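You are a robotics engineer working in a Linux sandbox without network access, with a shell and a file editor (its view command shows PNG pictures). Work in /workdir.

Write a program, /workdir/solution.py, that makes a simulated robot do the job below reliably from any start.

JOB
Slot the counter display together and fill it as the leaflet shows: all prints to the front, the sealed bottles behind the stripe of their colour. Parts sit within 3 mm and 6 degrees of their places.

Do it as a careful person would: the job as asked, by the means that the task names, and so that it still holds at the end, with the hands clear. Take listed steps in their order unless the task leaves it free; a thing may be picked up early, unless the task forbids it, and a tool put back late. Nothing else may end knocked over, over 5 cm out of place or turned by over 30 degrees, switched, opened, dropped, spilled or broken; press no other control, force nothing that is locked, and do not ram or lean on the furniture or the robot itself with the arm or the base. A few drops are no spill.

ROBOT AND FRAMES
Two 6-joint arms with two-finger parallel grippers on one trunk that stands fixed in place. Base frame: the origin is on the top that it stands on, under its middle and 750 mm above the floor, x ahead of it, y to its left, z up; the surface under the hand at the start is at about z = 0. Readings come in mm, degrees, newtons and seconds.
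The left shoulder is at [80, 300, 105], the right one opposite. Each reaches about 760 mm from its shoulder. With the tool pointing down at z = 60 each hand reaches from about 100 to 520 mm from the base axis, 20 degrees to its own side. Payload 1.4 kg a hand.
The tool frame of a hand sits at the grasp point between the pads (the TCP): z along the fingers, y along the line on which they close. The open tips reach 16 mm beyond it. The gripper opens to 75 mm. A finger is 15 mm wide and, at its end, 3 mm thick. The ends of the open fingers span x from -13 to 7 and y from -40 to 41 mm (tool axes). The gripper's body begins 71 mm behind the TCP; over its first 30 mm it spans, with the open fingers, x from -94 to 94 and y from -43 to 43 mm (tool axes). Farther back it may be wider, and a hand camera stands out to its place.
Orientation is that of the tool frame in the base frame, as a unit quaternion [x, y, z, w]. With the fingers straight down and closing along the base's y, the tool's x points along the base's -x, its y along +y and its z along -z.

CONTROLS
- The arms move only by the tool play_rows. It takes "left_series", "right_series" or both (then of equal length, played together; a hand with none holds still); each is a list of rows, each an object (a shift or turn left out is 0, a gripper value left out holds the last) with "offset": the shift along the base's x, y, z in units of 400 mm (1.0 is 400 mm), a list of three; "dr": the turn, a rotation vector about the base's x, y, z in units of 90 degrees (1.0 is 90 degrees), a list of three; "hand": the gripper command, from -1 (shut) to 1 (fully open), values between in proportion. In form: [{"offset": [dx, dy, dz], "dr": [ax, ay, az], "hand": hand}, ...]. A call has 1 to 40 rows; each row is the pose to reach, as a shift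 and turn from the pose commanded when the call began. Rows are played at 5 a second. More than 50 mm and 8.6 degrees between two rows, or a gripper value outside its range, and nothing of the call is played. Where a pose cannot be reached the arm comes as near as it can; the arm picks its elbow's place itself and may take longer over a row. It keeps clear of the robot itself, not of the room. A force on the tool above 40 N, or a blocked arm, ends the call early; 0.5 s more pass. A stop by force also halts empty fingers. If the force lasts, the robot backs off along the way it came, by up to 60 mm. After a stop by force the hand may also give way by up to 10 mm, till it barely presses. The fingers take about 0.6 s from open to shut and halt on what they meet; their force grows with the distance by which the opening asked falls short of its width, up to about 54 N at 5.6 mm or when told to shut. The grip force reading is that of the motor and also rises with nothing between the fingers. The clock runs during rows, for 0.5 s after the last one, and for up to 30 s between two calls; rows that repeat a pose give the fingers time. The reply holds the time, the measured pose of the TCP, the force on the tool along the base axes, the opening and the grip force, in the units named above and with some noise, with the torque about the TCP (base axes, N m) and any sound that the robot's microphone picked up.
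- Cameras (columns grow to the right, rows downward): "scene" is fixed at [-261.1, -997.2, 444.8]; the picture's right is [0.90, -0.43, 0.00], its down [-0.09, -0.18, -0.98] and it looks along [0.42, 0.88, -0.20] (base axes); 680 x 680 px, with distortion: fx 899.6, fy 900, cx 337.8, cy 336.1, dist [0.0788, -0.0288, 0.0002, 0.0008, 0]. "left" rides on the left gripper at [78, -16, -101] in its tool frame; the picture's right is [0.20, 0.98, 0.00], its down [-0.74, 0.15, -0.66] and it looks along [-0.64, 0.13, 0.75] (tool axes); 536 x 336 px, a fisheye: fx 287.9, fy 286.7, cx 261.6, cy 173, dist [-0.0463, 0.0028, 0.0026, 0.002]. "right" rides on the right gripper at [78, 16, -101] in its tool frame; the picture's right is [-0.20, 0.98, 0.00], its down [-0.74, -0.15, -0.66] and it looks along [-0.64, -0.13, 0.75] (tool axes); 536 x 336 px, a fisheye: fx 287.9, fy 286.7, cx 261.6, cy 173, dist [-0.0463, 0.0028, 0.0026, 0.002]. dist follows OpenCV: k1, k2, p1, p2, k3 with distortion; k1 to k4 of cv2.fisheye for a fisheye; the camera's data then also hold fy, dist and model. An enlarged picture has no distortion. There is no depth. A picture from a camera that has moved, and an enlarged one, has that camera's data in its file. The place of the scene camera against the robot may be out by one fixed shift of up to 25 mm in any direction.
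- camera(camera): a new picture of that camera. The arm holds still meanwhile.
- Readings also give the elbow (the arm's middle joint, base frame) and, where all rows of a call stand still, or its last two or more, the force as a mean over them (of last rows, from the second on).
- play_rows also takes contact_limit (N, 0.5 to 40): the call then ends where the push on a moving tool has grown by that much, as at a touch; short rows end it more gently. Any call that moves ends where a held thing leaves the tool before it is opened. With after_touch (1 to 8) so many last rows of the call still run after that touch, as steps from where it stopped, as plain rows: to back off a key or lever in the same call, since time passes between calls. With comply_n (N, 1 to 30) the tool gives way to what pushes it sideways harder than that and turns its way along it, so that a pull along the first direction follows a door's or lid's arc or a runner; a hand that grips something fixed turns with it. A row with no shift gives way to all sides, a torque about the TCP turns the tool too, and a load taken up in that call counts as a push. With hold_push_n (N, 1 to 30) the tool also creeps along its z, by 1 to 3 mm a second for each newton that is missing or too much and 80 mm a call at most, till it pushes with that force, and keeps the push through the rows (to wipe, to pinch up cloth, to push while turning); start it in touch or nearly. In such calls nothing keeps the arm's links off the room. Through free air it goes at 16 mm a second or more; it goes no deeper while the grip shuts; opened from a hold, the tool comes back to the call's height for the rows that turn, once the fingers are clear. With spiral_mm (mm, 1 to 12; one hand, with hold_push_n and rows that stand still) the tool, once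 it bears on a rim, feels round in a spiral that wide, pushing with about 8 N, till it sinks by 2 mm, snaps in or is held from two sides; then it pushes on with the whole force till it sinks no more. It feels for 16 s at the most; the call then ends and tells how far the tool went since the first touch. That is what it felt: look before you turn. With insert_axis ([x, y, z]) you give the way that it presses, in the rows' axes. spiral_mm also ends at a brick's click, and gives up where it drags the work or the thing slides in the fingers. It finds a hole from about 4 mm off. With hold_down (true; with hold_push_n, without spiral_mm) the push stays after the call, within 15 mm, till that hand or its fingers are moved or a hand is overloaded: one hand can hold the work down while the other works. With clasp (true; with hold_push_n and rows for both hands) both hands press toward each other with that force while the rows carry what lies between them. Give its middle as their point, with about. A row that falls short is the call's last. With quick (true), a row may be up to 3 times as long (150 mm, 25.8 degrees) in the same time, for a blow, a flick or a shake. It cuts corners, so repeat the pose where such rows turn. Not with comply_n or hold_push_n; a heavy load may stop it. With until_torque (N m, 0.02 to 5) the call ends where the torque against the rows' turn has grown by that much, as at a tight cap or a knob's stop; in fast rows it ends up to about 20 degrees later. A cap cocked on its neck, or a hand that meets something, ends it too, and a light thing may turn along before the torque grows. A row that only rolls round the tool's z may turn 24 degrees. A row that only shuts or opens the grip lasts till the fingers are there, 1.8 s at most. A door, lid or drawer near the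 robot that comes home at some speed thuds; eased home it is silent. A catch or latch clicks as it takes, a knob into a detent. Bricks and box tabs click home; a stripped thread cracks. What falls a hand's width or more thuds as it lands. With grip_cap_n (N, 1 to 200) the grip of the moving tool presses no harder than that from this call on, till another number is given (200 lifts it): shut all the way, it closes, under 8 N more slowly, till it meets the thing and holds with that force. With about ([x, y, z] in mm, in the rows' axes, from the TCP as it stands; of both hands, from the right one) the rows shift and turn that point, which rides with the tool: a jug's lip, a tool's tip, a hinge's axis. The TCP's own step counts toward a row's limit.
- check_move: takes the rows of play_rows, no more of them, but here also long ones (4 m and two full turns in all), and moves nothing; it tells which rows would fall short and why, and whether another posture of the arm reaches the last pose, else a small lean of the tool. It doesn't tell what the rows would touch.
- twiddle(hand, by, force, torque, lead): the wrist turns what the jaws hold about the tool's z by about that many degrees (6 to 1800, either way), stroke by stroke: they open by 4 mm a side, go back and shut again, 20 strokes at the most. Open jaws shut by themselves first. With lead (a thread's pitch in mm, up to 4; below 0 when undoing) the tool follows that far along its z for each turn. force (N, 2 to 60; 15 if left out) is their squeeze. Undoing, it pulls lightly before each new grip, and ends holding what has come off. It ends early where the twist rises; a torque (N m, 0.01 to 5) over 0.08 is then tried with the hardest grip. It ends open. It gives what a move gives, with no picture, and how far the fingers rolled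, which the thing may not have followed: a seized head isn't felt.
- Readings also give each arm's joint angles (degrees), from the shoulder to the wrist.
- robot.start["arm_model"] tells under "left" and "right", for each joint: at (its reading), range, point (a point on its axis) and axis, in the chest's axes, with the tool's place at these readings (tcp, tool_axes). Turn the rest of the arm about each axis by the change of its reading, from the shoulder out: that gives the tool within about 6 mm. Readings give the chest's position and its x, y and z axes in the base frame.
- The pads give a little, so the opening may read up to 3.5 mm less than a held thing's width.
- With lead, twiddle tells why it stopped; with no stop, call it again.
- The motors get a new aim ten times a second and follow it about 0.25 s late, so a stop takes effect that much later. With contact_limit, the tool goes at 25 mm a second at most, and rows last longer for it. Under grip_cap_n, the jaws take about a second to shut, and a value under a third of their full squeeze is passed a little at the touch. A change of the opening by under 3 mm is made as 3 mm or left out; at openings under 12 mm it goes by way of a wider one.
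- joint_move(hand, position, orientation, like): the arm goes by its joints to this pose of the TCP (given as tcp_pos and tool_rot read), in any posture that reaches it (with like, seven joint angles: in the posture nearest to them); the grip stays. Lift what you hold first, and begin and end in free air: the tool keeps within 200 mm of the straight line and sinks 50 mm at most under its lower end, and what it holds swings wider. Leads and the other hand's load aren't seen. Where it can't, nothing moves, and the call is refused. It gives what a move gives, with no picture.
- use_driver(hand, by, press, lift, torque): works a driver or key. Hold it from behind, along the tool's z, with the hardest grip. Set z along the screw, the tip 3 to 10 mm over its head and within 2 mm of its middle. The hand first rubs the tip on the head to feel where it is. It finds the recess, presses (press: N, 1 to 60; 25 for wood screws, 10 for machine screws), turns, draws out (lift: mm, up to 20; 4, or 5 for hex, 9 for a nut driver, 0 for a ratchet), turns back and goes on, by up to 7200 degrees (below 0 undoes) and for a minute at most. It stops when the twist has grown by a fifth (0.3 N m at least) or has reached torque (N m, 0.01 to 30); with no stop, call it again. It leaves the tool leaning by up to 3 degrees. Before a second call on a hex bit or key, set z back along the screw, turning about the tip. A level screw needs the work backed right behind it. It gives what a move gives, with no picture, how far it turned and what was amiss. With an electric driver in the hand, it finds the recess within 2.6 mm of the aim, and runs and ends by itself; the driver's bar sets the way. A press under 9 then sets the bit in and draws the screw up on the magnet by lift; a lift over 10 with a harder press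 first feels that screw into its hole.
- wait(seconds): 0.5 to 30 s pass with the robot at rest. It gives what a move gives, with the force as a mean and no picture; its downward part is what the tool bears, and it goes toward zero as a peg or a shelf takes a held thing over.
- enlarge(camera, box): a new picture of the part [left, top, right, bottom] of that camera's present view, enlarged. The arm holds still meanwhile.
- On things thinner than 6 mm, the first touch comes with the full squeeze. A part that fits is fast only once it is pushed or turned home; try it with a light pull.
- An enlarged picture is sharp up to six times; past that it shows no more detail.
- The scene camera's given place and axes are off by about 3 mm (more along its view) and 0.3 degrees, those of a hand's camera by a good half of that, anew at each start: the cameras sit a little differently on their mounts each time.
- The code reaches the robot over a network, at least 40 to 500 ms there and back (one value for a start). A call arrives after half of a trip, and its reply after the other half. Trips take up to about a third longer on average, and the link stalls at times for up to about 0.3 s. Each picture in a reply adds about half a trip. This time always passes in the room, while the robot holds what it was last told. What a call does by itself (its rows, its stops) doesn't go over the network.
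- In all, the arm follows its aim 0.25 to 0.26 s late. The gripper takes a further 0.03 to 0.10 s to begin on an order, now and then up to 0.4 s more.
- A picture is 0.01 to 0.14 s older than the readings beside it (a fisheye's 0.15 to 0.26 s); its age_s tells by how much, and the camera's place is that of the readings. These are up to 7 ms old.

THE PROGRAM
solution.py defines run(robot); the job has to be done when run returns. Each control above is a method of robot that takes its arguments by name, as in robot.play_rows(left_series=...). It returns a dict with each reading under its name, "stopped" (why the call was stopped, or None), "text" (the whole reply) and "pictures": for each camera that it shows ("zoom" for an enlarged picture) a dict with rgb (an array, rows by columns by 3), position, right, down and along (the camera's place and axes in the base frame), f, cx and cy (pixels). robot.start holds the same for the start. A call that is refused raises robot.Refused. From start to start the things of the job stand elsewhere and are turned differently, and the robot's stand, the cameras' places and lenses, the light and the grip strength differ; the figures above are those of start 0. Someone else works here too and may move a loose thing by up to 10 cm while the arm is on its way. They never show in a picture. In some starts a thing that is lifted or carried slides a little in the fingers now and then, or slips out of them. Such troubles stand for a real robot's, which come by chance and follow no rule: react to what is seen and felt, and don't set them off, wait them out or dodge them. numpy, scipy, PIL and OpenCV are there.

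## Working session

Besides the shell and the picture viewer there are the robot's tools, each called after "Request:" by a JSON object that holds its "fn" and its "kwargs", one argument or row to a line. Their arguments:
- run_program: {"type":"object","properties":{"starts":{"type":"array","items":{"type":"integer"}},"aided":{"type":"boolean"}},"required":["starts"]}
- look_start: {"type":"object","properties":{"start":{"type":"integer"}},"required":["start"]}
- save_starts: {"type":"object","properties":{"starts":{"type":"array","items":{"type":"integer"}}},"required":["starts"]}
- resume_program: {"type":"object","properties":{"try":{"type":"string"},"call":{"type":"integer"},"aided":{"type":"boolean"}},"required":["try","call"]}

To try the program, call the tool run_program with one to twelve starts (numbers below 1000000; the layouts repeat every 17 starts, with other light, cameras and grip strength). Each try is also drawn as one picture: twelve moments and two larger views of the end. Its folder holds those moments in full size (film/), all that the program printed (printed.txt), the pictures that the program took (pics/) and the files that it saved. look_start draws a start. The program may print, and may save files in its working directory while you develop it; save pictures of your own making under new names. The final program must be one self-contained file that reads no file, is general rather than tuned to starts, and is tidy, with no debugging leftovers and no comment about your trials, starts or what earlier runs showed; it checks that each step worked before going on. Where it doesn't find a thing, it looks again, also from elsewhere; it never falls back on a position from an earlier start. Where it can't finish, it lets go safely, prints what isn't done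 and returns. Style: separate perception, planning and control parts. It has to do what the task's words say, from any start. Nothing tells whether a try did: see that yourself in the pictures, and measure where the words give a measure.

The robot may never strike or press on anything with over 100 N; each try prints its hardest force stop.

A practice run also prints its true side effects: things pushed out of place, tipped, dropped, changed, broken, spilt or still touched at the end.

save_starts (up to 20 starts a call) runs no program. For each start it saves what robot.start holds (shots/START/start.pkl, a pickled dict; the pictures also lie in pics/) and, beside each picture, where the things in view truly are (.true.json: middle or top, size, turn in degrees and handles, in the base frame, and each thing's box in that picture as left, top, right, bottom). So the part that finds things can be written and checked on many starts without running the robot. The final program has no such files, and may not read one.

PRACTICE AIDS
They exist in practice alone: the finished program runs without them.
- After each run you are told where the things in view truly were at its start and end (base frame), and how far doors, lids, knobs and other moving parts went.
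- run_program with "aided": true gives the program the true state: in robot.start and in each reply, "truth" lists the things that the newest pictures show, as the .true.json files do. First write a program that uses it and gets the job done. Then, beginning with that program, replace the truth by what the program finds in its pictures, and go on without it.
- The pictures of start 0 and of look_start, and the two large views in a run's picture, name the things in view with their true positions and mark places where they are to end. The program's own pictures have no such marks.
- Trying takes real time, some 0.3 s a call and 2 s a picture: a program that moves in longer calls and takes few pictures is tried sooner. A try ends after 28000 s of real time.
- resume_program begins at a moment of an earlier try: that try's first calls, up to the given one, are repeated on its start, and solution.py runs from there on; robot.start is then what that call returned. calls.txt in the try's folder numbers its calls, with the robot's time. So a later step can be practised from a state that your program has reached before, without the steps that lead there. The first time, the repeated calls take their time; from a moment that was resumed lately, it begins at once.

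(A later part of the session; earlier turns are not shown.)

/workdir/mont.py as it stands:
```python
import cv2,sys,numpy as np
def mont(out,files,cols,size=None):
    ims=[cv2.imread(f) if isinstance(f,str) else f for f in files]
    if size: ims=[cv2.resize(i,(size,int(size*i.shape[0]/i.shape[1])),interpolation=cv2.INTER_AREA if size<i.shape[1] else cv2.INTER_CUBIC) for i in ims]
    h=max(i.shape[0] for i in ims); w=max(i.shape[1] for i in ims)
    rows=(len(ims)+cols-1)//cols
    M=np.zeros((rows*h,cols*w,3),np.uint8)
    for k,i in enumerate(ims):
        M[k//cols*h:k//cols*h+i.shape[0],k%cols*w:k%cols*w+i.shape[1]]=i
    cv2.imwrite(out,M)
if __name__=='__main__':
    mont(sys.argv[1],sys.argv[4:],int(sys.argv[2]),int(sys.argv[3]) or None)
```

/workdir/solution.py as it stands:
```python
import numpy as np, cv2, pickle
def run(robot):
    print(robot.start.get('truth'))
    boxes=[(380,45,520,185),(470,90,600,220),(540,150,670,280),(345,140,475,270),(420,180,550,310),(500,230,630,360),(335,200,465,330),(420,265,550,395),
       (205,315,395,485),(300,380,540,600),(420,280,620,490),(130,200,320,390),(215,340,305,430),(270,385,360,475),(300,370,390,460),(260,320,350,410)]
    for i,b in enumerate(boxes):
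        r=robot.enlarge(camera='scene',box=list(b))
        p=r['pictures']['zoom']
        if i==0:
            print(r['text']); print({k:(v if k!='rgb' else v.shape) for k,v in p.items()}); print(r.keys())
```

View /workdir/v/a.png

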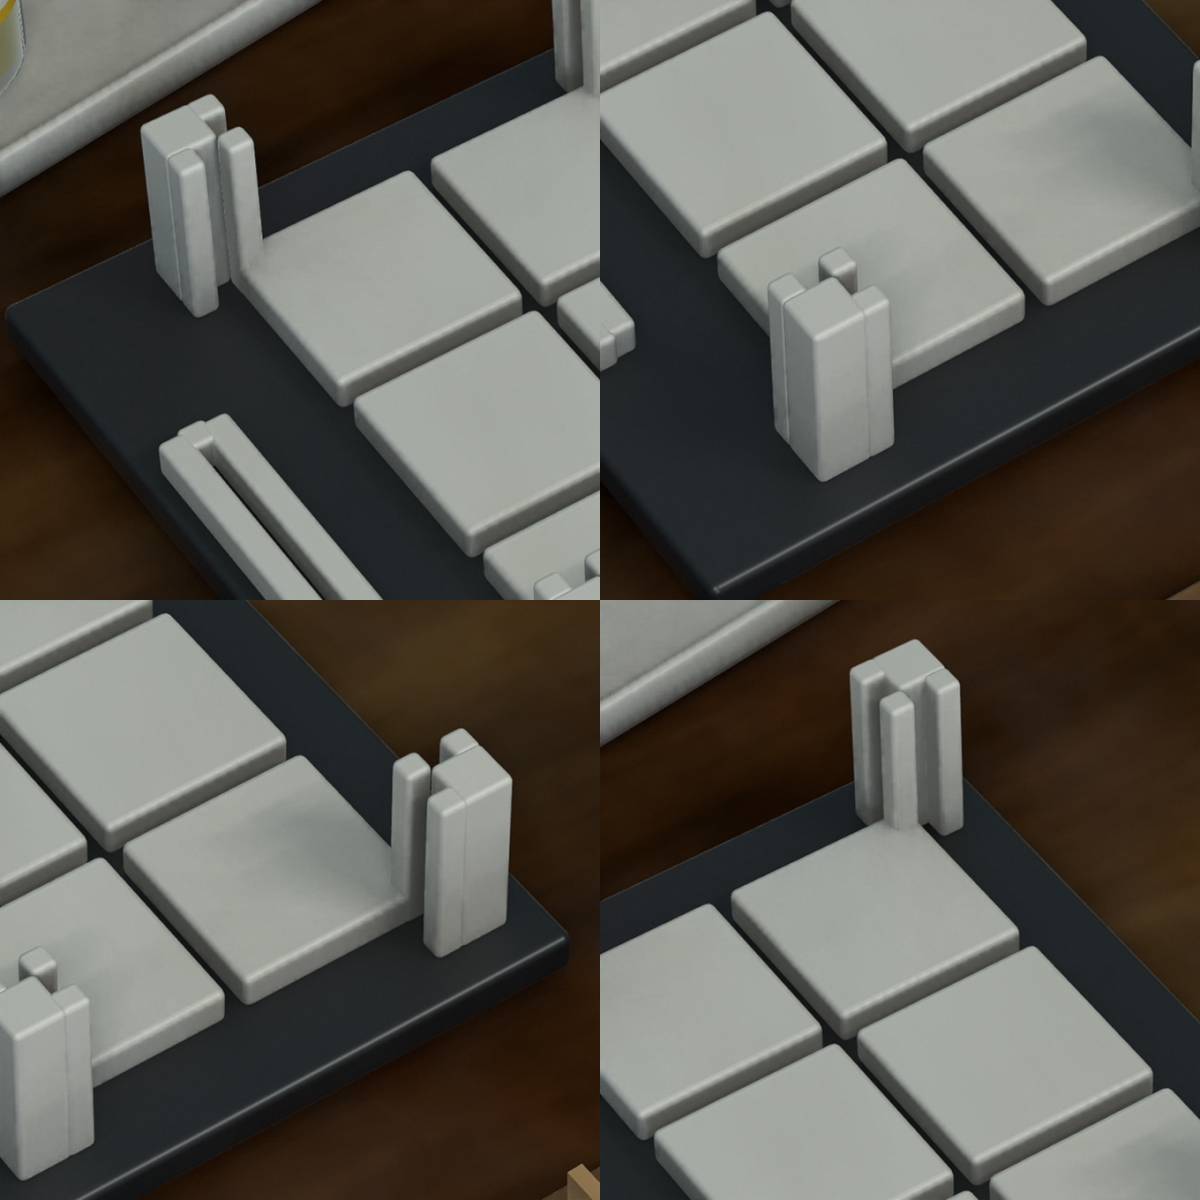

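```bash
cd /workdir; mkdir -p dev; cat > dev/kin0.py <<'EOF'
import numpy as np
from scipy.spatial.transform import Rotation as Rot
def pose(R=None,p=(0,0,0)):
    T=np.eye(4)
    if R is not None: T[:3,:3]=R
    T[:3,3]=p; return T
def inv(T):
    return pose(T[:3,:3].T,-T[:3,:3].T@T[:3,3])
def rot(axis,deg):
    a=np.asarray(axis,float); a=a/np.linalg.norm(a); t=np.radians(deg)
    K=np.array([[0,-a[2],a[1]],[a[2],0,-a[0]],[-a[1],a[0],0]])
    return np.eye(3)+np.sin(t)*K+(1-np.cos(t))*K@K
def rotvec(R): return np.degrees(Rot.from_matrix(R).as_rotvec())
def turn(v): return Rot.from_rotvec(np.radians(v)).as_matrix()
J=[0,1,3,4,5,6]
class Kin:
    def __init__(s,start,side):
        m=start['arm_model'][side]; c=np.array(start['chest position'],float).round()
        s.at=np.array(m['at'])[J]; s.rng=np.array(m['range'])[J]
        s.pt=np.array(m['point'])[J]+c; s.ax=np.array(m['axis'])[J]; s.ax/=np.linalg.norm(s.ax,axis=1)[:,None]
        s.T0=pose(Rot.from_matrix(np.array(m['tool_axes']).T).as_matrix(),np.array(m['tcp'])+c)
    def chain(s,q):
        T=np.eye(4); P=[];A=[]
        for i in range(6):
            P.append(T[:3,:3]@s.pt[i]+T[:3,3]); A.append(T[:3,:3]@s.ax[i])
            R=rot(s.ax[i],q[i]-s.at[i]); T=T@pose(R,s.pt[i]-R@s.pt[i])
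        return T@s.T0,np.array(P),np.array(A)
    def fk(s,q): return s.chain(q)[0]
    def jac(s,q):
        T,P,A=s.chain(q)
        return T,np.vstack([np.radians(np.cross(A,T[:3,3]-P)).T,A.T])
    def ik(s,G,q,lim=True):
        q=np.array(q,float); W=np.array([1,1,1,3,3,3.])
        for it in range(60):
            T,Jm=s.jac(q)
            e=np.r_[G[:3,3]-T[:3,3],rotvec(G[:3,:3]@T[:3,:3].T)]*W
            if np.linalg.norm(e)<1e-3: break
            Jw=Jm*W[:,None]
            d=np.linalg.solve(Jw.T@Jw+0.01*np.eye(6),Jw.T@e)
            q+=d*min(1,20/np.abs(d).max())
            if lim: q=np.clip(q,s.rng[:,0],s.rng[:,1])
        return q,np.linalg.norm(e)
DOWN=np.diag([-1.,1,-1])
def tool(p,yaw=0,pitch=0):
    "yaw: heading of the fingers' forward lean; pitch: lean from straight down"
    return pose(rot([0,0,1],yaw)@rot([0,1,0],-pitch)@DOWN,p)
EOF
cat > dev/t1.py <<'EOF'
import pickle; from kin0 import *
np.set_printoptions(precision=1,suppress=True,linewidth=200)
st=pickle.load(open('../shots/0/start.pkl','rb'))
L=Kin(st,'left'); R=Kin(st,'right')
def show(K,name,p,yaw,pitch):
    q,e=K.ik(tool(p,yaw,pitch),K.at,lim=False)
    m=np.minimum(q-K.rng[:,0],K.rng[:,1]-q).min()
    print(name,p,yaw,pitch,q,'err %.1f margin %.0f'%(e,m))
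for z in (60,100,140,160,180,200):
    for x in (200,260,300,340,400,460): 
        q,e=L.ik(tool((x,220,z)),L.at,lim=False); print('%6.1f'%q[3],end=' ')
    print(z)
for pitch in (0,20,40,60):
    show(L,'side pick',(437,60,60),-90,pitch); show(L,'side place',(280,155,100),0,pitch);show(L,'side place',(280,285,100),0,pitch)
    show(L,'front place',(255,240,100),-90,pitch); show(L,'ticket place',(225,220,30),-90,pitch)
    show(L,'sign pick',(474,80,175),-90,pitch); show(L,'sign place',(345,260,215),-90,pitch);show(L,'sign place',(345,310,215),-90,pitch)
    show(R,'R sign pick',(474,0,175),90,pitch); show(R,'R sign place',(345,180,215),90,pitch);show(R,'R sign place',(345,230,215),90,pitch)
    show(L,'bottle high',(280,300,240),0,pitch); show(L,'bottle high',(230,500,240),45,pitch); 
EOF
cd dev; python3 t1.py
```

```text
  62.3   60.5   60.9   62.6   67.5   76.5 60
  71.9   69.8   70.0   71.4   76.3   86.5 100
  81.0   78.9   79.0   80.5   85.8  100.8 140
  85.4   83.5   83.6   85.2   91.1  117.8 160
  89.8   88.0   88.3   90.1   96.9  120.4 180
  94.3   92.7   93.2   95.3  103.9  121.5 200
side pick (437, 60, 60) -90 0 [ 37.   49.6  48.7  81.7  90.  -53. ] err 0.0 margin 6
side place (280, 155, 100) 0 0 [ 28.8   6.6 103.3  70.1  90.   28.8] err 0.0 margin 18
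side place (280, 285, 100) 0 0 [  3.2  -1.4 111.6  69.7  90.    3.2] err 0.0 margin 18
front place (255, 240, 100) -90 0 [ 28.  -10.9 120.1  70.8  90.  -61.9] err 0.0 margin 17
ticket place (225, 220, 30) -90 0 [ 36.9 -10.4 136.1  54.3  90.  -53.1] err 0.0 margin 34
sign pick (474, 80, 175) -90 0 [ 32.6  64.1  -3.1 116.3  90.3 -57.8] err 41.2 margin -28
sign place (345, 260, 215) -90 0 [ 16.4   9.   73.9  97.   90.  -73.6] err 0.0 margin -9
sign place (345, 310, 215) -90 0 [  6.8   6.7  76.6  96.7  90.  -83.2] err 0.0 margin -9
R sign pick (474, 0, 175) 90 0 [ 39.8  52.7  25.4  99.   90.2 -50.6] err 80.1 margin -11
R sign place (345, 180, 215) 90 0 [ 61.5  64.9  -2.2 110.4  90.2 -28.3] err 138.6 margin -22
R sign place (345, 230, 215) 90 0 [ 63.5  66.2  -1.1 107.7  90.1 -25. ] err 175.2 margin -20
bottle high (280, 300, 240) 0 0 [ -0.    3.9  73.5 102.6  90.   -0. ] err 0.0 margin -15
bottle high (230, 500, 240) 45 0 [-49.   14.   61.5 104.4  90.   -4. ] err 0.0 margin -16
side pick (437, 60, 60) -90 20 [ 30.8  35.6  71.8  62.1  72.9 -57.7] err 0.0 margin 26
side place (280, 155, 100) 0 20 [ 35.4  -9.1 118.2  54.4 101.4  33.7] err 0.0 margin 34
side place (280, 285, 100) 0 20 [  4.2 -20.5 126.8  53.7  91.4   3.9] err 0.0 margin 34
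front place (255, 240, 100) -90 20 [ 12.8 -17.1 123.7  68.8  70.5 -76.4] err 0.0 margin 19
ticket place (225, 220, 30) -90 20 [ 21.3 -20.5 142.2  50.8  71.4 -67.5] err 0.0 margin 33
sign pick (474, 80, 175) -90 20 [ 26.3  54.7  11.6 103.7  72.1 -62.2] err 17.0 margin -16
sign place (345, 260, 215) -90 20 [  4.9   6.4  75.8  96.1  70.1 -84.8] err 0.0 margin -8
sign place (345, 310, 215) -90 20 [ -5.1   7.5  74.5  99.9  70.1 -95.5] err 0.0 margin -12
R sign pick (474, 0, 175) 90 20 [ 34.5  49.   27.4  89.9  73.6 -53.5] err 41.3 margin -2
R sign place (345, 180, 215) 90 20 [ 58.5  59.8   2.8  96.8  79.7 -29.6] err 87.1 margin -9
R sign place (345, 230, 215) 90 20 [ 61.   61.5   3.5  92.8  80.5 -26.8] err 118.2 margin -5
bottle high (280, 300, 240) 0 20 [ -0.  -13.8  89.3  84.5  90.   -0. ] err 0.0 margin 3
bottle high (230, 500, 240) 45 20 [-49.9  -5.2  82.3  82.9  88.3  -4.6] err 0.0 margin 5
side pick (437, 60, 60) -90 40 [ 23.9  27.5  88.4  45.3  54.  -60. ] err 0.0 margin 43
side place (280, 155, 100) 0 40 [ 44.7 -22.8 133.2  38.8 116.9  37.1] err 0.0 margin 42
side place (280, 285, 100) 0 40 [  5.8 -40.7 142.8  38.   93.7   4.5] err 0.0 margin 32
front place (255, 240, 100) -90 40 [ -3.9 -15.5 126.1  72.7  50.1 -95.1] err 0.0 margin 15
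ticket place (225, 220, 30) -90 40 [  2.3 -20.3 145.7  52.7  50.  -87. ] err 0.0 margin 29
sign pick (474, 80, 175) -90 40 [ 19.5  38.3  44.7  81.4  52.7 -65.2] err 0.0 margin 7
sign place (345, 260, 215) -90 40 [ -6.7   7.4  78.4  99.7  50.3 -98.7] err 0.0 margin -12
sign place (345, 310, 215) -90 40 [ -16.3   11.9   73.5  107.8   51.9 -110.9] err 0.0 margin -20
R sign pick (474, 0, 175) 90 40 [ 28.7  55.3  13.8  89.   55.7 -54.4] err 0.1 margin -1
R sign place (345, 180, 215) 90 40 [ 55.   55.4   8.8  80.1  68.4 -27.9] err 26.0 margin 7
R sign place (345, 230, 215) 90 40 [ 58.   57.7   9.1  74.9  70.2 -24.8] err 52.4 margin 7
bottle high (280, 300, 240) 0 40 [ -0.  -32.2 106.5  65.6  90.   -0. ] err 0.0 margin 22
bottle high (230, 500, 240) 45 40 [-51.4 -23.8 102.7  61.3  85.9  -4.9] err 0.0 margin 27
side pick (437, 60, 60) -90 60 [ 17.4  24.4 102.4  25.9  34.2 -58. ] err 0.0 margin 32
side place (280, 155, 100) 0 60 [ 56.  -32.9 148.6  20.2 135.9  36.5] err 0.0 margin 26
side place (280, 285, 100) 0 60 [  8.7 -62.8 159.1  24.1  97.5   4.4] err 0.0 margin 16
front place (255, 240, 100) -90 60 [ -17.7   -4.2  126.9   85.1   34.4 -122.5] err 0.0 margin -4
ticket place (225, 220, 30) -90 60 [ -14.3   -5.3  145.1   63.3   32.9 -117. ] err 0.0 margin 1
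sign pick (474, 80, 175) -90 60 [ 13.3  28.9  68.3  61.   32.6 -64.7] err 0.0 margin 27
sign place (345, 260, 215) -90 60 [ -16.1   13.1   81.4  111.1   33.7 -119.9] err 0.0 margin -23
sign place (345, 310, 215) -90 60 [ -24.9   19.7   74.3  122.    38.2 -132.8] err 0.0 margin -34
R sign pick (474, 0, 175) 90 60 [ 23.3  31.5  66.   48.1  37.3 -49.3] err 0.0 margin 35
R sign place (345, 180, 215) 90 60 [ 51.5  29.5  63.9  33.   57.4 -21.7] err 0.0 margin 55
R sign place (345, 230, 215) 90 60 [ 55.1  42.2  43.4  39.5  60.3 -19.3] err 0.0 margin 41
bottle high (280, 300, 240) 0 60 [ -0.  -50.8 124.5  46.3  90.   -0. ] err 0.0 margin 37
bottle high (230, 500, 240) 45 60 [-53.7 -41.7 123.   39.   82.5  -4.4] err 0.0 margin 46
```

```bash
cd /workdir; cat > dev/exp_common.py <<'EOF'
import pickle, time
np.set_printoptions(precision=2,suppress=True,linewidth=200)
class A:
    def __init__(s,robot,side,log):
        s.r=robot; s.side=side; s.log=log; s.kin=Kin(robot.start,side); s.take(robot.start); s.cmd=s.T.copy()
    def take(s,r):
        s.T=pose(Rot.from_quat(r[s.side+'_tool_rot']).as_matrix(),r[s.side+'_tcp_pos']); s.q=np.array(r[s.side+'_joint angles'])[J]; s.last=r
    def jm(s,G):
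        r=s.r.joint_move(hand=s.side,position=list(G[:3,3]),orientation=list(Rot.from_matrix(G[:3,:3]).as_quat()))
        s.cmd=G.copy(); s.take(r); s.log.append(('jm',s.side,s.cmd.copy(),r)); return r
    def path(s,Ps,hand=None,tag='mv',**kw):
        rows=[]
        for P in Ps:
            row={'offset':list((P[:3,3]-s.cmd[:3,3])/400),'dr':list(rotvec(P[:3,:3]@s.cmd[:3,:3].T)/90)}
            if hand is not None: row['hand']=hand
            rows.append(row)
        r=s.r.play_rows(**{s.side+'_series':rows},**kw)
        s.cmd=Ps[-1].copy(); s.take(r); s.log.append((tag,s.side,s.cmd.copy(),r))
        if r['stopped']: print('STOP',r['text'])
        return r
    def go(s,G,hand=None,step=25,hold=0,tag='mv',**kw):
        d=G[:3,3]-s.cmd[:3,3]; w=rotvec(G[:3,:3]@s.cmd[:3,:3].T)
        n=int(max(1,np.ceil(np.linalg.norm(d)/step),np.ceil(np.linalg.norm(w)/6)))
        Ps=[pose(turn(w*k/n)@s.cmd[:3,:3],s.cmd[:3,3]+d*k/n) for k in range(1,n+1)]
        return s.path(Ps+[G]*hold,hand,tag,**kw)
    def pic(s,tag='pic'):
        r=s.r.camera(camera=s.side); s.log.append((tag,s.side,s.q.copy(),s.T.copy(),r)); return r
    def zoom(s,box,tag='zoom'):
        r=s.r.enlarge(camera=s.side,box=list(box)); s.log.append((tag,s.side,s.q.copy(),s.T.copy(),r)); return r
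EOF
cat > dev/e1.py <<'EOF'
def run(robot):
    log=[('start',robot.start)]
    L=A(robot,'left',log); R=A(robot,'right',log)
    t=time.time()
    r=L.go(pose(L.cmd[:3,:3],L.cmd[:3,3]+[0,0,35]))
    print(r['text']); print(list(r.keys()), list(r['pictures'].keys()) if 'pictures' in r else None, time.time()-t)
    r=L.go(tool((250,300,160),0,10))
    r=L.jm(tool((320,270,130)));print(r['text'])
    t=time.time(); r=L.pic(); print(r['text'],time.time()-t)
    t=time.time(); r=L.zoom((168,0,368,170)); print(r['text'],time.time()-t,{k:(v if k!='rgb' else v.shape) for k,v in r['pictures']['zoom'].items()})
    G=tool((320,270,130))
    t=time.time()
    for ax in range(3):
        for d in (1,2,3,5,8,12,11,10,9,7,4,0):
            P=G.copy(); P[ax,3]+=d; L.go(P,tag='step')
            print(ax,d,L.T[:3,3]-G[:3,3],rotvec(L.T[:3,:3]@G[:3,:3].T),L.q-L.kin.ik(P,L.q)[0],L.last['left_contact_force'])
    for d in (.5,1,1.5,2,3,2.5,2,1.5,1,0):
        P=pose(turn([0,0,d])@G[:3,:3],G[:3,3]); L.go(P,tag='step')
        print('rz',d,L.T[:3,3]-G[:3,3],rotvec(L.T[:3,:3]@G[:3,:3].T),L.q-L.kin.ik(P,L.q)[0])
    print('time',time.time()-t)
    pickle.dump(log,open('log.pkl','wb'))
EOF
cat dev/kin0.py dev/exp_common.py dev/e1.py > solution.py
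```

```text
(no output)
```

Request:
{"fn": "run_program", "kwargs": {
  "starts": [2]
}}

```text
start 2: the program ran to its end; ended at 54 s after 51 calls; force stops 0; side effects: none; picture: runs/004_start2/film.png
truly, at the start (base frame, mm): price ticket middle [234.0, 90.0, 24.0], turned -90.0 degrees; short divider middle [266.0, 90.0, 33.0], turned -90.0 degrees; short divider middle [300.0, 90.0, 33.0], turned -90.0 degrees; long divider middle [335.0, 90.0, 33.0], turned -90.0 degrees; striped front board middle [369.0, 90.0, 34.0], turned -90.0 degrees; sloped side board middle [403.0, 90.0, 51.0], turned -90.0 degrees; sloped side board middle [437.0, 90.0, 51.0], turned -90.0 degrees; tall sign board middle [474.0, 90.0, 101.0], turned -90.0 degrees; sealed lemon spray middle [355.0, 531.0, 64.0], turned 8.0 degrees; sealed mint spray middle [225.0, 512.0, 64.0], turned 58.0 degrees; sealed rose spray middle [300.0, 457.0, 64.0], turned 108.0 degrees; sealed lemon spray middle [234.0, 447.0, 64.0], turned 158.0 degrees; sealed mint spray middle [459.0, 425.0, 60.0], turned 144.0 degrees; sealed rose spray middle [290.0, 522.0, 64.0], turned -102.0 degrees; dust cap middle [395.0, -198.0, 112.0], turned 40.0 degrees; black spray button middle [395.0, -198.0, 113.0], slid to -0.0 (shut 0.0, open 6.0)
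truly, at the end (base frame, mm): price ticket middle [234.0, 90.0, 24.0], turned -90.0 degrees; short divider middle [266.0, 90.0, 33.0], turned -90.0 degrees; short divider middle [300.0, 90.0, 33.0], turned -90.0 degrees; long divider middle [335.0, 90.0, 33.0], turned -90.0 degrees; striped front board middle [369.0, 90.0, 34.0], turned -90.0 degrees; sloped side board middle [403.0, 90.0, 51.0], turned -90.0 degrees; sloped side board middle [437.0, 90.0, 51.0], turned -90.0 degrees; tall sign board middle [474.0, 90.0, 101.0], turned -90.0 degrees; sealed lemon spray middle [355.0, 531.0, 64.0], turned 8.0 degrees; sealed mint spray middle [225.0, 512.0, 64.0], turned 58.0 degrees; sealed rose spray middle [300.0, 457.0, 64.0], turned 108.0 degrees; sealed lemon spray middle [234.0, 447.0, 64.0], turned 158.0 degrees; sealed mint spray middle [459.0, 425.0, 60.0], turned 144.0 degrees; sealed rose spray middle [290.0, 522.0, 64.0], turned -102.0 degrees; dust cap middle [395.0, -198.0, 112.0], turned 40.0 degrees; black spray button middle [395.0, -198.0, 113.0], slid to -0.0 (shut 0.0, open 6.0)
truly, parts that move: black spray button slides from 0 (shut) to 6 (open) mm: -0 at the start, -0 to -0 on the way, -0 at the end
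3  0.75 -0.38  0.14 -0.29  0.53] [3.3, -1.3, 1.9]
1 10 [ 0.7  8.8 -1.5] [-0.23  0.57  0.34] [ 0.04  0.74 -0.37  0.23 -0.29  0.34] [1.2, -0.3, 0.2]
1 9 [ 0.7  8.2 -1.5] [-0.23  0.57  0.23] [-0.05  0.73 -0.35  0.23 -0.29  0.15] [-0.9, -0.1, -1.8]
1 7 [ 0.7  7.3 -1.6] [-0.23  0.57  0.11] [-0.22  0.69 -0.32  0.23 -0.29 -0.23] [0.0, 0.1, -0.6]
1 4 [ 0.6  4.8 -1.4] [-0.23  0.46  0.  ] [-0.28  0.54 -0.26  0.12 -0.29 -0.39] [3.7, 1.6, 2.0]
1 0 [ 0.2  0.5 -1.4] [-0.23  0.57 -0.11] [-0.33  0.56 -0.17  0.21 -0.29 -0.33] [-0.5, 1.0, -0.3]
2 1 [-0.1  0.8 -1.3] [-0.23  0.69  0.  ] [-0.33  0.56  0.07  0.08 -0.29 -0.43] [-3.1, 0.3, -3.6]
2 2 [-0.1  1.  -0.9] [-0.23  0.57 -0.11] [-0.33  0.45  0.2  -0.14 -0.29 -0.33] [2.5, 0.7, -0.5]
2 3 [-0.3  0.9 -0.6] [-0.23  0.57 -0.11] [-0.33  0.55  0.33 -0.27 -0.29 -0.33] [-1.6, 1.3, -2.2]
2 5 [-0.1  0.8  0.6] [-0.23  0.57 -0.11] [-0.33  0.44  0.5  -0.43 -0.29 -0.33] [-1.7, 0.8, -2.3]
2 8 [-0.7  0.6  3.8] [-0.23  0.69  0.  ] [-0.23  0.41  0.51 -0.31 -0.29 -0.33] [-0.5, 1.1, -1.9]
2 12 [-0.1  0.5  8.3] [-0.23  0.57  0.  ] [-0.23  0.46  0.47 -0.33 -0.29 -0.33] [-1.5, 0.5, -2.4]
2 11 [0.1 0.  8.2] [-0.23  0.46  0.  ] [-0.23  0.38  0.23 -0.2  -0.29 -0.13] [0.6, 0.8, -0.9]
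2 10 [0.2 0.1 8.2] [-0.23  0.46  0.  ] [-0.23  0.39 -0.01  0.03 -0.29 -0.23] [1.2, 0.9, -1.0]
2 9 [0.4 0.1 8.2] [-0.23  0.34  0.  ] [-0.23  0.4  -0.25  0.16 -0.29 -0.23] [2.1, -0.1, 0.6]
2 7 [0.8 0.1 7.6] [-0.34  0.34  0.  ] [-0.23  0.42 -0.53  0.42 -0.29 -0.23] [2.6, 0.6, 2.2]
2 4 [0.8 0.3 5.1] [-0.34  0.34  0.  ] [-0.23  0.44 -0.74  0.5  -0.29 -0.23] [2.2, 0.7, 1.3]
2 0 [1.1 0.2 1.4] [-0.34  0.23  0.  ] [-0.23  0.46 -0.87  0.61 -0.29 -0.23] [2.4, 0.3, 1.3]
rz 0.5 [0.1 0.1 0.2] [-0.23  0.46  0.46] [-0.06  0.47 -0.47  0.51 -0.19 -0.26]
rz 1 [ 0.4  0.1 -0.9] [-0.23  0.46  0.46] [-0.09  0.48 -0.29  0.21 -0.29 -0.59]
rz 1.5 [ 0.5  0.  -0.9] [-0.23  0.46  1.15] [-0.12  0.49 -0.2   0.21 -0.29 -0.52]
rz 2 [ 0.1 -0.5 -0.9] [-0.11  0.46  1.6 ] [ 0.06  0.5  -0.31  0.22 -0.19 -0.35]
rz 3 [ 0.4 -0.9 -1. ] [-0.11  0.46  2.52] [ 0.2   0.52 -0.33  0.22 -0.09 -0.31]
rz 2.5 [ 0.6 -1.  -0.9] [-0.11  0.46  2.52] [ 0.13  0.51 -0.22  0.12 -0.09  0.02]
rz 2 [ 0.6 -0.9 -0.9] [-0.11  0.34  2.29] [ 0.06  0.5  -0.21  0.12 -0.09  0.35]
rz 1.5 [ 0.8 -1.2 -1. ] [-0.11  0.34  1.95] [ 0.08  0.49 -0.2   0.11 -0.09  0.48]
rz 1 [ 0.8 -1.2 -1. ] [-0.11  0.34  1.95] [ 0.01  0.48 -0.19  0.11 -0.09  0.91]
rz 0 [ 0.7 -0.7 -1. ] [-0.11  0.46  0.57] [-0.03  0.46 -0.17  0.11 -0.09  0.57]
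time 65.21282291412354
```

```bash
cd /workdir; ls runs; ls -la runs/004*/ runs/004*/pics | head -40; cat runs/004*/printed.txt | cut -c1-220
```

```text
002_start1
003_start2
004_start2
runs/004_start2/:
total 4976
drwxr-xr-x 4 agent agent    4096 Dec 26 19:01 .
drwxr-xr-x 5 agent agent    4096 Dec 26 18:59 ..
-rw-r--r-- 1 agent agent     999 Jan  1  1970 calls.txt
drwxr-xr-x 2 agent agent    4096 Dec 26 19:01 film
-rw-r--r-- 1 agent agent 1079819 Jan  1  1970 film.png
-rw-r--r-- 1 agent agent 3974232 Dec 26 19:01 log.pkl
drwxr-xr-x 2 agent agent    4096 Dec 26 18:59 pics
-rw-r--r-- 1 agent agent    6513 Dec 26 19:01 printed.txt
-rw-r--r-- 1 agent agent    4913 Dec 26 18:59 solution.py

runs/004_start2/pics:
total 1756
drwxr-xr-x 2 agent agent   4096 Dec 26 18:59 .
drwxr-xr-x 4 agent agent   4096 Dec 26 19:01 ..
-rw-r--r-- 1 agent agent    269 Jan  1  1970 000_left.json
-rw-r--r-- 1 agent agent 255089 Jan  1  1970 000_left.png
-rw-r--r-- 1 agent agent    273 Jan  1  1970 000_right.json
-rw-r--r-- 1 agent agent 269058 Jan  1  1970 000_right.png
-rw-r--r-- 1 agent agent    274 Jan  1  1970 000_scene.json
-rw-r--r-- 1 agent agent 576603 Jan  1  1970 000_scene.png
-rw-r--r-- 1 agent agent    268 Jan  1  1970 005_left.json
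-rw-r--r-- 1 agent agent 274627 Jan  1  1970 005_left.png
-rw-r--r-- 1 agent agent    196 Jan  1  1970 006_zoom.json
-rw-r--r-- 1 agent agent 382962 Jan  1  1970 006_zoom.png
time_s: 1.1
left_tcp_pos: [158.8, 538.2, 143.4]
left_tool_rot: [-0.002, 1.0, -0.004, -0.008]
left_contact_force: [-0.5, -1.8, -2.7]
left_ft_torque: [0.03, -0.04, 0.05]
left_opening: 75.1
left_grasp_force: 0.0
left_joint angles: [-58.8, 2.1, 0.0, 98.5, 80.2, 90.5, -58.5]
left_elbow: [75.0, 325.0, 369.0]
right_tcp_pos: [396.9, -295.3, 119.5]
right_tool_rot: [0.001, 1.0, 0.003, -0.017]
right_contact_force: [0.5, -0.2, -0.1]
right_ft_torque: [0.01, 0.02, -0.02]
right_opening: 75.1
right_grasp_force: 0.1
right_joint angles: [0.5, 26.4, 0.0, 73.6, 81.9, 89.6, 0.6]
right_elbow: [197.1, -298.9, 342.0]
left joints allow a turn about the tool's z of: [50.0, -190.0]
chest position: [-0.1, -0.1, 104.9]
chest axes: [[1.0, 0.0, 0.0], [0.0, 1.0, 0.0], [0.0, 0.0, 1.0]]
['stopped', 'text', 'time_s', 'left_tcp_pos', 'left_tool_rot', 'left_contact_force', 'left_ft_torque', 'left_opening', 'left_grasp_force', 'left_joint angles', 'left_elbow', 'right_tcp_pos', 'right_tool_rot', 'right_cont
time_s: 5.4
left_tcp_pos: [316.8, 270.8, 130.1]
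left_tool_rot: [0.001, 1.0, -0.003, -0.001]
left_contact_force: [-6.6, 1.0, -4.1]
left_ft_torque: [0.02, -0.08, -0.12]
left_opening: 75.1
left_grasp_force: 0.0
left_joint angles: [5.4, 6.6, 0.0, 96.5, 77.0, 89.6, 5.3]
left_elbow: [110.2, 294.9, 367.0]
right_tcp_pos: [396.9, -295.8, 119.5]
right_tool_rot: [0.001, 1.0, 0.004, -0.017]
right_contact_force: [-1.8, 0.5, -0.3]
right_ft_torque: [-0.01, -0.04, -0.02]
right_opening: 75.1
right_grasp_force: 0.0
right_joint angles: [0.4, 26.4, 0.0, 73.6, 81.9, 89.6, 0.6]
right_elbow: [197.1, -298.9, 342.0]
chest position: [-0.1, -0.1, 104.9]
chest axes: [[1.0, -0.0001, 0.0], [0.0001, 1.0, 0.0], [0.0, 0.0, 1.0]]
taken 2.4302988052368164
2.16 times; it has an f, cx and cy of its own 1.3530397415161133 {'position': array([240.5, 255.2, 230.6]), 'right': array([-0.2 ,  0.98, -0.01]), 'down': array([0.74, 0.16, 0.66]), 'along': array([ 0.65,  0.13, -0.75]),
0 1 [-1.7  0.6  0.2] [-0.34 -0.23 -0.11] [-0.21 -0.76  0.68 -0.12 -0.29 -0.32] [-3.4, 0.9, -1.4]
0 2 [-0.2  0.6  0. ] [-0.34  0.    0.  ] [-0.19 -0.58  0.63 -0.15 -0.29 -0.3 ] [-6.1, 0.7, -3.2]
0 3 [1.7 0.3 0.5] [-0.34 -0.23  0.  ] [-0.18 -0.49  0.38 -0.08 -0.29 -0.28] [-1.0, 1.2, -1.0]
0 5 [3.3 0.  0.3] [-0.34 -0.11  0.  ] [-0.14 -0.53  0.48 -0.14 -0.29 -0.14] [-4.1, 1.0, -2.7]
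0 8 [ 6.8 -0.5  0.2] [-0.34 -0.23 -0.11] [-0.09 -0.49  0.44 -0.25 -0.29 -0.09] [-6.3, 1.4, -3.5]
0 12 [10.6 -0.7  0.2] [-0.34 -0.23  0.  ] [-0.02 -0.47  0.47 -0.2  -0.29 -0.02] [-7.9, 2.2, -3.4]
0 11 [10.8  0.4  0.6] [-0.34 -0.23  0.11] [-0.24 -0.25  0.11 -0.16 -0.29 -0.14] [-1.2, 0.1, 0.6]
0 10 [11.2 -0.4  0.6] [-0.34 -0.23  0.  ] [-0.05 -0.03 -0.15 -0.22 -0.29 -0.06] [-0.2, 0.8, 0.8]
0 9 [11.1 -0.5  0.6] [-0.34 -0.23  0.  ] [-0.07  0.09 -0.4  -0.08 -0.29 -0.07] [2.5, -0.7, 1.1]
0 7 [ 9.5 -0.5 -0.4] [-0.34  0.   -0.11] [-0.11  0.53 -0.51 -0.01 -0.29 -0.11] [2.6, -1.0, 0.9]
0 4 [ 6.3 -0.2 -1.9] [-0.34  0.46  0.  ] [-0.16  0.89 -0.57  0.09 -0.29 -0.16] [7.5, -0.7, 2.8]
0 0 [ 1.7  0.  -1.1] [-0.34  0.46 -0.11] [-0.23  0.76 -0.57  0.21 -0.29 -0.23] [4.0, 0.4, 1.3]
1 1 [ 1.3  0.5 -1.3] [-0.34  0.46  0.  ] [-0.14  0.68 -0.39  0.21 -0.29 -0.15] [3.5, -0.1, 2.8]
1 2 [ 1.2  0.5 -1.3] [-0.34  0.46  0.  ] [ 0.04  0.7  -0.41  0.22 -0.29  0.14] [4.3, -1.0, 2.0]
1 3 [ 1.3  1.4 -1. ] [-0.34  0.46  0.11] [ 0.13  0.72 -0.43  0.22 -0.29  0.23] [2.7, -0.8, 1.5]
1 5 [ 1.   2.3 -1.2] [-0.23  0.46  0.23] [ 0.3   0.66 -0.38  0.22 -0.29  0.5 ] [3.4, -0.4, 1.2]
1 8 [ 0.8  5.2 -1. ] [-0.23  0.46  0.34] [ 0.37  0.71 -0.43  0.23 -0.29  0.56] [3.6, -1.6, -0.4]
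1 12 [ 1.   9.  -1.3] [-0.23  0.46  0.34] [ 0.32  0.77 -0.5   0.24 -0.29  0.61] [1.9, -1.2, 0.9]
1 11 [ 0.9  8.9 -1.5] [-0.23  0.46  0.34] [ 0.23  0.75 -0.38  0.14 -0.29  0.53] [3.3, -1.3, 1.9]
1 10 [ 0.7  8.8 -1.5] [-0.23  0.57  0.34] [ 0.04  0.74 -0.37  0.23 -0.29  0.34] [1.2, -0.3, 0.2]
1 9 [ 0.7  8.2 -1.5] [-0.23  0.57  0.23] [-0.05  0.73 -0.35  0.23 -0.29  0.15] [-0.9, -0.1, -1.8]
1 7 [ 0.7  7.3 -1.6] [-0.23  0.57  0.11] [-0.22  0.69 -0.32  0.23 -0.29 -0.23] [0.0, 0.1, -0.6]
1 4 [ 0.6  4.8 -1.4] [-0.23  0.46  0.  ] [-0.28  0.54 -0.26  0.12 -0.29 -0.39] [3.7, 1.6, 2.0]
1 0 [ 0.2  0.5 -1.4] [-0.23  0.57 -0.11] [-0.33  0.56 -0.17  0.21 -0.29 -0.33] [-0.5, 1.0, -0.3]
2 1 [-0.1  0.8 -1.3] [-0.23  0.69  0.  ] [-0.33  0.56  0.07  0.08 -0.29 -0.43] [-3.1, 0.3, -3.6]
2 2 [-0.1  1.  -0.9] [-0.23  0.57 -0.11] [-0.33  0.45  0.2  -0.14 -0.29 -0.33] [2.5, 0.7, -0.5]
2 3 [-0.3  0.9 -0.6] [-0.23  0.57 -0.11] [-0.33  0.55  0.33 -0.27 -0.29 -0.33] [-1.6, 1.3, -2.2]
2 5 [-0.1  0.8  0.6] [-0.23  0.57 -0.11] [-0.33  0.44  0.5  -0.43 -0.29 -0.33] [-1.7, 0.8, -2.3]
2 8 [-0.7  0.6  3.8] [-0.23  0.69  0.  ] [-0.23  0.41  0.51 -0.31 -0.29 -0.33] [-0.5, 1.1, -1.9]
2 12 [-0.1  0.5  8.3] [-0.23  0.57  0.  ] [-0.23  0.46  0.47 -0.33 -0.29 -0.33] [-1.5, 0.5, -2.4]
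2 11 [0.1 0.  8.2] [-0.23  0.46  0.  ] [-0.23  0.38  0.23 -0.2  -0.29 -0.13] [0.6, 0.8, -0.9]
2 10 [0.2 0.1 8.2] [-0.23  0.46  0.  ] [-0.23  0.39 -0.01  0.03 -0.29 -0.23] [1.2, 0.9, -1.0]
2 9 [0.4 0.1 8.2] [-0.23  0.34  0.  ] [-0.23  0.4  -0.25  0.16 -0.29 -0.23] [2.1, -0.1, 0.6]
2 7 [0.8 0.1 7.6] [-0.34  0.34  0.  ] [-0.23  0.42 -0.53  0.42 -0.29 -0.23] [2.6, 0.6, 2.2]
2 4 [0.8 0.3 5.1] [-0.34  0.34  0.  ] [-0.23  0.44 -0.74  0.5  -0.29 -0.23] [2.2, 0.7, 1.3]
2 0 [1.1 0.2 1.4] [-0.34  0.23  0.  ] [-0.23  0.46 -0.87  0.61 -0.29 -0.23] [2.4, 0.3, 1.3]
rz 0.5 [0.1 0.1 0.2] [-0.23  0.46  0.46] [-0.06  0.47 -0.47  0.51 -0.19 -0.26]
rz 1 [ 0.4  0.1 -0.9] [-0.23  0.46  0.46] [-0.09  0.48 -0.29  0.21 -0.29 -0.59]
rz 1.5 [ 0.5  0.  -0.9] [-0.23  0.46  1.15] [-0.12  0.49 -0.2   0.21 -0.29 -0.52]
rz 2 [ 0.1 -0.5 -0.9] [-0.11  0.46  1.6 ] [ 0.06  0.5  -0.31  0.22 -0.19 -0.35]
rz 3 [ 0.4 -0.9 -1. ] [-0.11  0.46  2.52] [ 0.2   0.52 -0.33  0.22 -0.09 -0.31]
rz 2.5 [ 0.6 -1.  -0.9] [-0.11  0.46  2.52] [ 0.13  0.51 -0.22  0.12 -0.09  0.02]
rz 2 [ 0.6 -0.9 -0.9] [-0.11  0.34  2.29] [ 0.06  0.5  -0.21  0.12 -0.09  0.35]
rz 1.5 [ 0.8 -1.2 -1. ] [-0.11  0.34  1.95] [ 0.08  0.49 -0.2   0.11 -0.09  0.48]
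rz 1 [ 0.8 -1.2 -1. ] [-0.11  0.34  1.95] [ 0.01  0.48 -0.19  0.11 -0.09  0.91]
rz 0 [ 0.7 -0.7 -1. ] [-0.11  0.46  0.57] [-0.03  0.46 -0.17  0.11 -0.09  0.57]
time 65.21282291412354
```

```bash
cd /workdir; cat runs/004_start2/pics/006_zoom.json; echo; cat runs/004_start2/pics/005_left.json; python3 -c "
import cv2
from mont import mont
a=cv2.imread('runs/004_start2/pics/005_left.png'); b=cv2.imread('runs/004_start2/pics/006_zoom.png'); print(b.shape)
mont('v/a.png',[cv2.resize(a,None,fx=1.5,fy=1.5,interpolation=cv2.INTER_CUBIC),b],2)"
```

```text
{"position": [240.5, 255.2, 230.6], "right": [-0.2009, 0.9796, -0.0066], "down": [0.7372, 0.1557, 0.6575], "along": [0.6451, 0.1273, -0.7534], "f": 622.1, "cx": 248.5, "cy": 505.6, "age_s": 0.249}
{"position": [240.5, 255.2, 230.6], "right": [-0.201, 0.9796, -0.0066], "down": [0.7372, 0.1557, 0.6574], "along": [0.645, 0.1273, -0.7535], "f": 287.9, "cx": 261.6, "cy": 173.0, "fy": 286.7, "dist": [-0.0463, 0.0028, 0.0026, 0.002], "model": "fisheye", "age_s": 0.23}(536, 536, 3)
```

View /workdir/v/a.png

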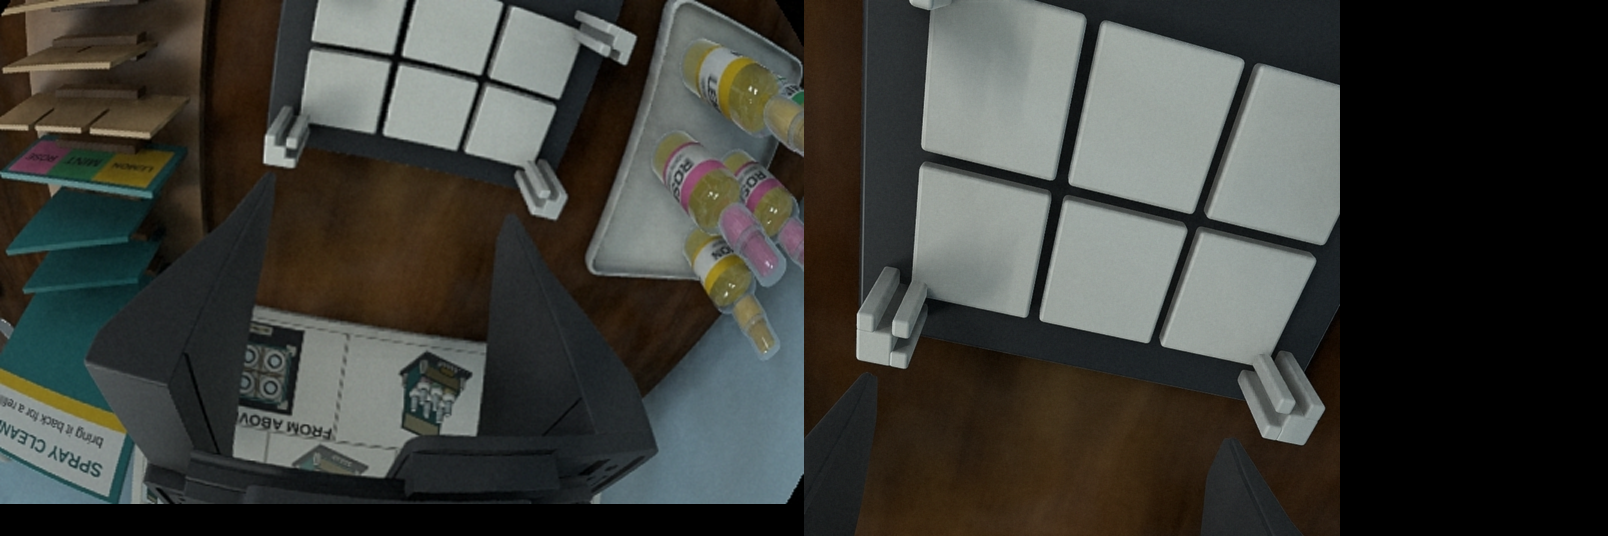

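```bash
cd /workdir; cat > dev/t2.py <<'EOF'
import json,numpy as np,glob
np.set_printoptions(precision=1,suppress=True)
fs=sorted(glob.glob('runs/003_start2/pics/*zoom.json'))
def ray(k,u,v,sc):
    c=json.load(open(fs[k])); u*=680/sc; v*=680/sc
    d=np.array(c['along'])+(u-c['cx'])/c['f']*np.array(c['right'])+(v-c['cy'])/c['f']*np.array(c['down'])
    return np.array(c['position']),d
def at(k,u,v,sc,z):
    o,d=ray(k,u,v,sc); return o+d*(z-o[2])/d[2]
def height(k,u,v,sc,xy):
    o,d=ray(k,u,v,sc); t=(xy[:2]-o[:2])@d[:2]/(d[:2]@d[:2]); return o[2]+t*d[2]
for n,(u,v) in dict(FL=(31,240),FR=(241,497),BR=(531,340)).items(): print('plate',n,at(8,u,v,560,6))
print('plate bottom',height(8,244,507,560,at(8,241,497,560,6)))
p=at(12,345,408,600,6); print('tile corner bottom',p,height(12,343,378,600,p))
for n,(u,v) in dict(a=(343,378),b=(522,293),c=(411,169),d=(352,402),e=(538,309),f=(468,531),g=(430,158),h=(545,281)).items(): print('tile',n,at(12,u,v,600,12))
p=at(13,222,484,600,6); print('post FR',p,height(13,215,340,600,p))
for n,(u,v) in dict(a=(215,340),b=(264,312),c=(237,275),d=(183,304),e=(169,284),f=(188,272),g=(275,310),h=(291,300),i=(275,284),j=(218,258),k=(240,246),l=(257,263),m=(235,275)).items(): print('post',n,at(13,u,v,600,42))
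for n,(u,v) in dict(a=(100,296),b=(132,288),c=(207,378),d=(180,395)).items(): print('holder',n,at(8,u,v,560,14))
EOF
python3 dev/t2.py
```

```text
plate FL [199.8 389.5   6. ]
plate FR [200.8 217.3   6. ]
plate BR [346.7 218.2   6. ]
plate bottom -0.6417075268441295
tile corner bottom [241.1 329.6   6. ] 14.485880833739316
tile a [242.3 331.6  12. ]
tile b [282.5 331.1  12. ]
tile c [282.4 372.   12. ]
tile d [240.5 325.3  12. ]
tile e [282.7 325.7  12. ]
tile f [241.4 285.3  12. ]
tile g [287.1 372.5  12. ]
tile h [287.9 331.2  12. ]
post FR [229.9 226.5   6. ] 46.23603838224983
post a [231.6 229.6  42. ]
post b [242.3 230.1  42. ]
post c [243.1 240.1  42. ]
post d [231.5 239.9  42. ]
post e [231.9 245.2  42. ]
post f [236.2 245.7  42. ]
post g [244.2 229.4  42. ]
post h [247.8 229.8  42. ]
post i [247.5 234.5  42. ]
post j [242.4 245.4  42. ]
post k [247.2 245.5  42. ]
post l [247.6 240.4  42. ]
post m [242.8 240.3  42. ]
holder a [205.2 337.   14. ]
holder b [218.8 333.2  14. ]
holder c [219.  272.2  14. ]
holder d [205.  270.7  14. ]
```

```bash
cd /workdir; cat > dev/e2.py <<'EOF'
def project(pic,P):
    d=np.asarray(P,float)-pic['position']; c=np.array([d@pic['right'],d@pic['down'],d@pic['along']])
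    r=np.hypot(c[0],c[1]); t=np.arctan2(r,c[2]); k=pic['dist']; td=t*(1+k[0]*t**2+k[1]*t**4+k[2]*t**6+k[3]*t**8)
    return np.array([pic['cx']+pic['f']*td*c[0]/r,pic['cy']+pic['fy']*td*c[1]/r])
def look(L,P,size=200):
    r=L.pic(); u=project(r['pictures'][L.side],P); h=size/2
    u=np.clip(u,[h,h],[536-h,336-h])
    L.zoom([int(u[0]-h),int(u[1]-h),int(u[0]+h),int(u[1]+h)])
def run(robot):
    log=[('start',robot.start)]
    L=A(robot,'left',log); R=A(robot,'right',log)
    L.go(pose(L.cmd[:3,:3],L.cmd[:3,3]+[0,0,50]))
    L.go(tool((250,300,160),0,0))
    B=(283,300,10)
    L.jm(tool((260,300,160)))
    for p,yaw,pitch,hand in [((260,300,160),0,0,1),((280,300,100),0,0,1),((285,235,100),0,0,-.9),((285,365,100),0,0,-.9),((330,300,110),0,25,1),((300,300,170),0,35,1),((290,280,120),-45,10,1),
        ((283,290,100),-90,0,1),((240,290,100),-90,0,-.9),((330,270,110),-90,25,1),((283,310,120),60,0,1),((283,320,100),90,0,1)]:
        L.go(tool(p,yaw,pitch),hand=hand,hold=1); look(L,B)
    L.go(tool((283,300,130),0,0),hand=1)
    for p,yaw,pitch,hand in [((300,90,150),0,0,1),((280,90,110),0,0,1),((280,80,120),-90,0,1),((350,80,140),-90,10,1),((400,130,150),-90,30,1)]:
        L.go(tool(p,yaw,pitch),hand=hand,hold=1); look(L,(p[0]+20,90,30),240)
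    L.go(tool((300,200,150),-90,0),hand=1)
    R.go(pose(R.cmd[:3,:3],R.cmd[:3,3]+[0,0,40]))
    R.go(tool((300,-200,200),30,30))
    R.go(tool((250,0,190),80,55),hold=1); look(R,(300,200,220),200)
    L.go(tool((300,200,150),-90,0),hand=-.9,hold=4); look(R,(300,200,220),200)
    L.go(tool((300,200,150),0,0),hand=-.9,hold=1); look(R,(300,200,220),200)
    L.go(tool((285,300,110),0,0),hand=-.9)
    R.go(tool((220,110,150),65,25),hold=1); look(R,B,140)
    pickle.dump(log,open('log.pkl','wb'))
EOF
cat dev/kin0.py dev/exp_common.py dev/e2.py > solution.py
```

```text
(no output)
```

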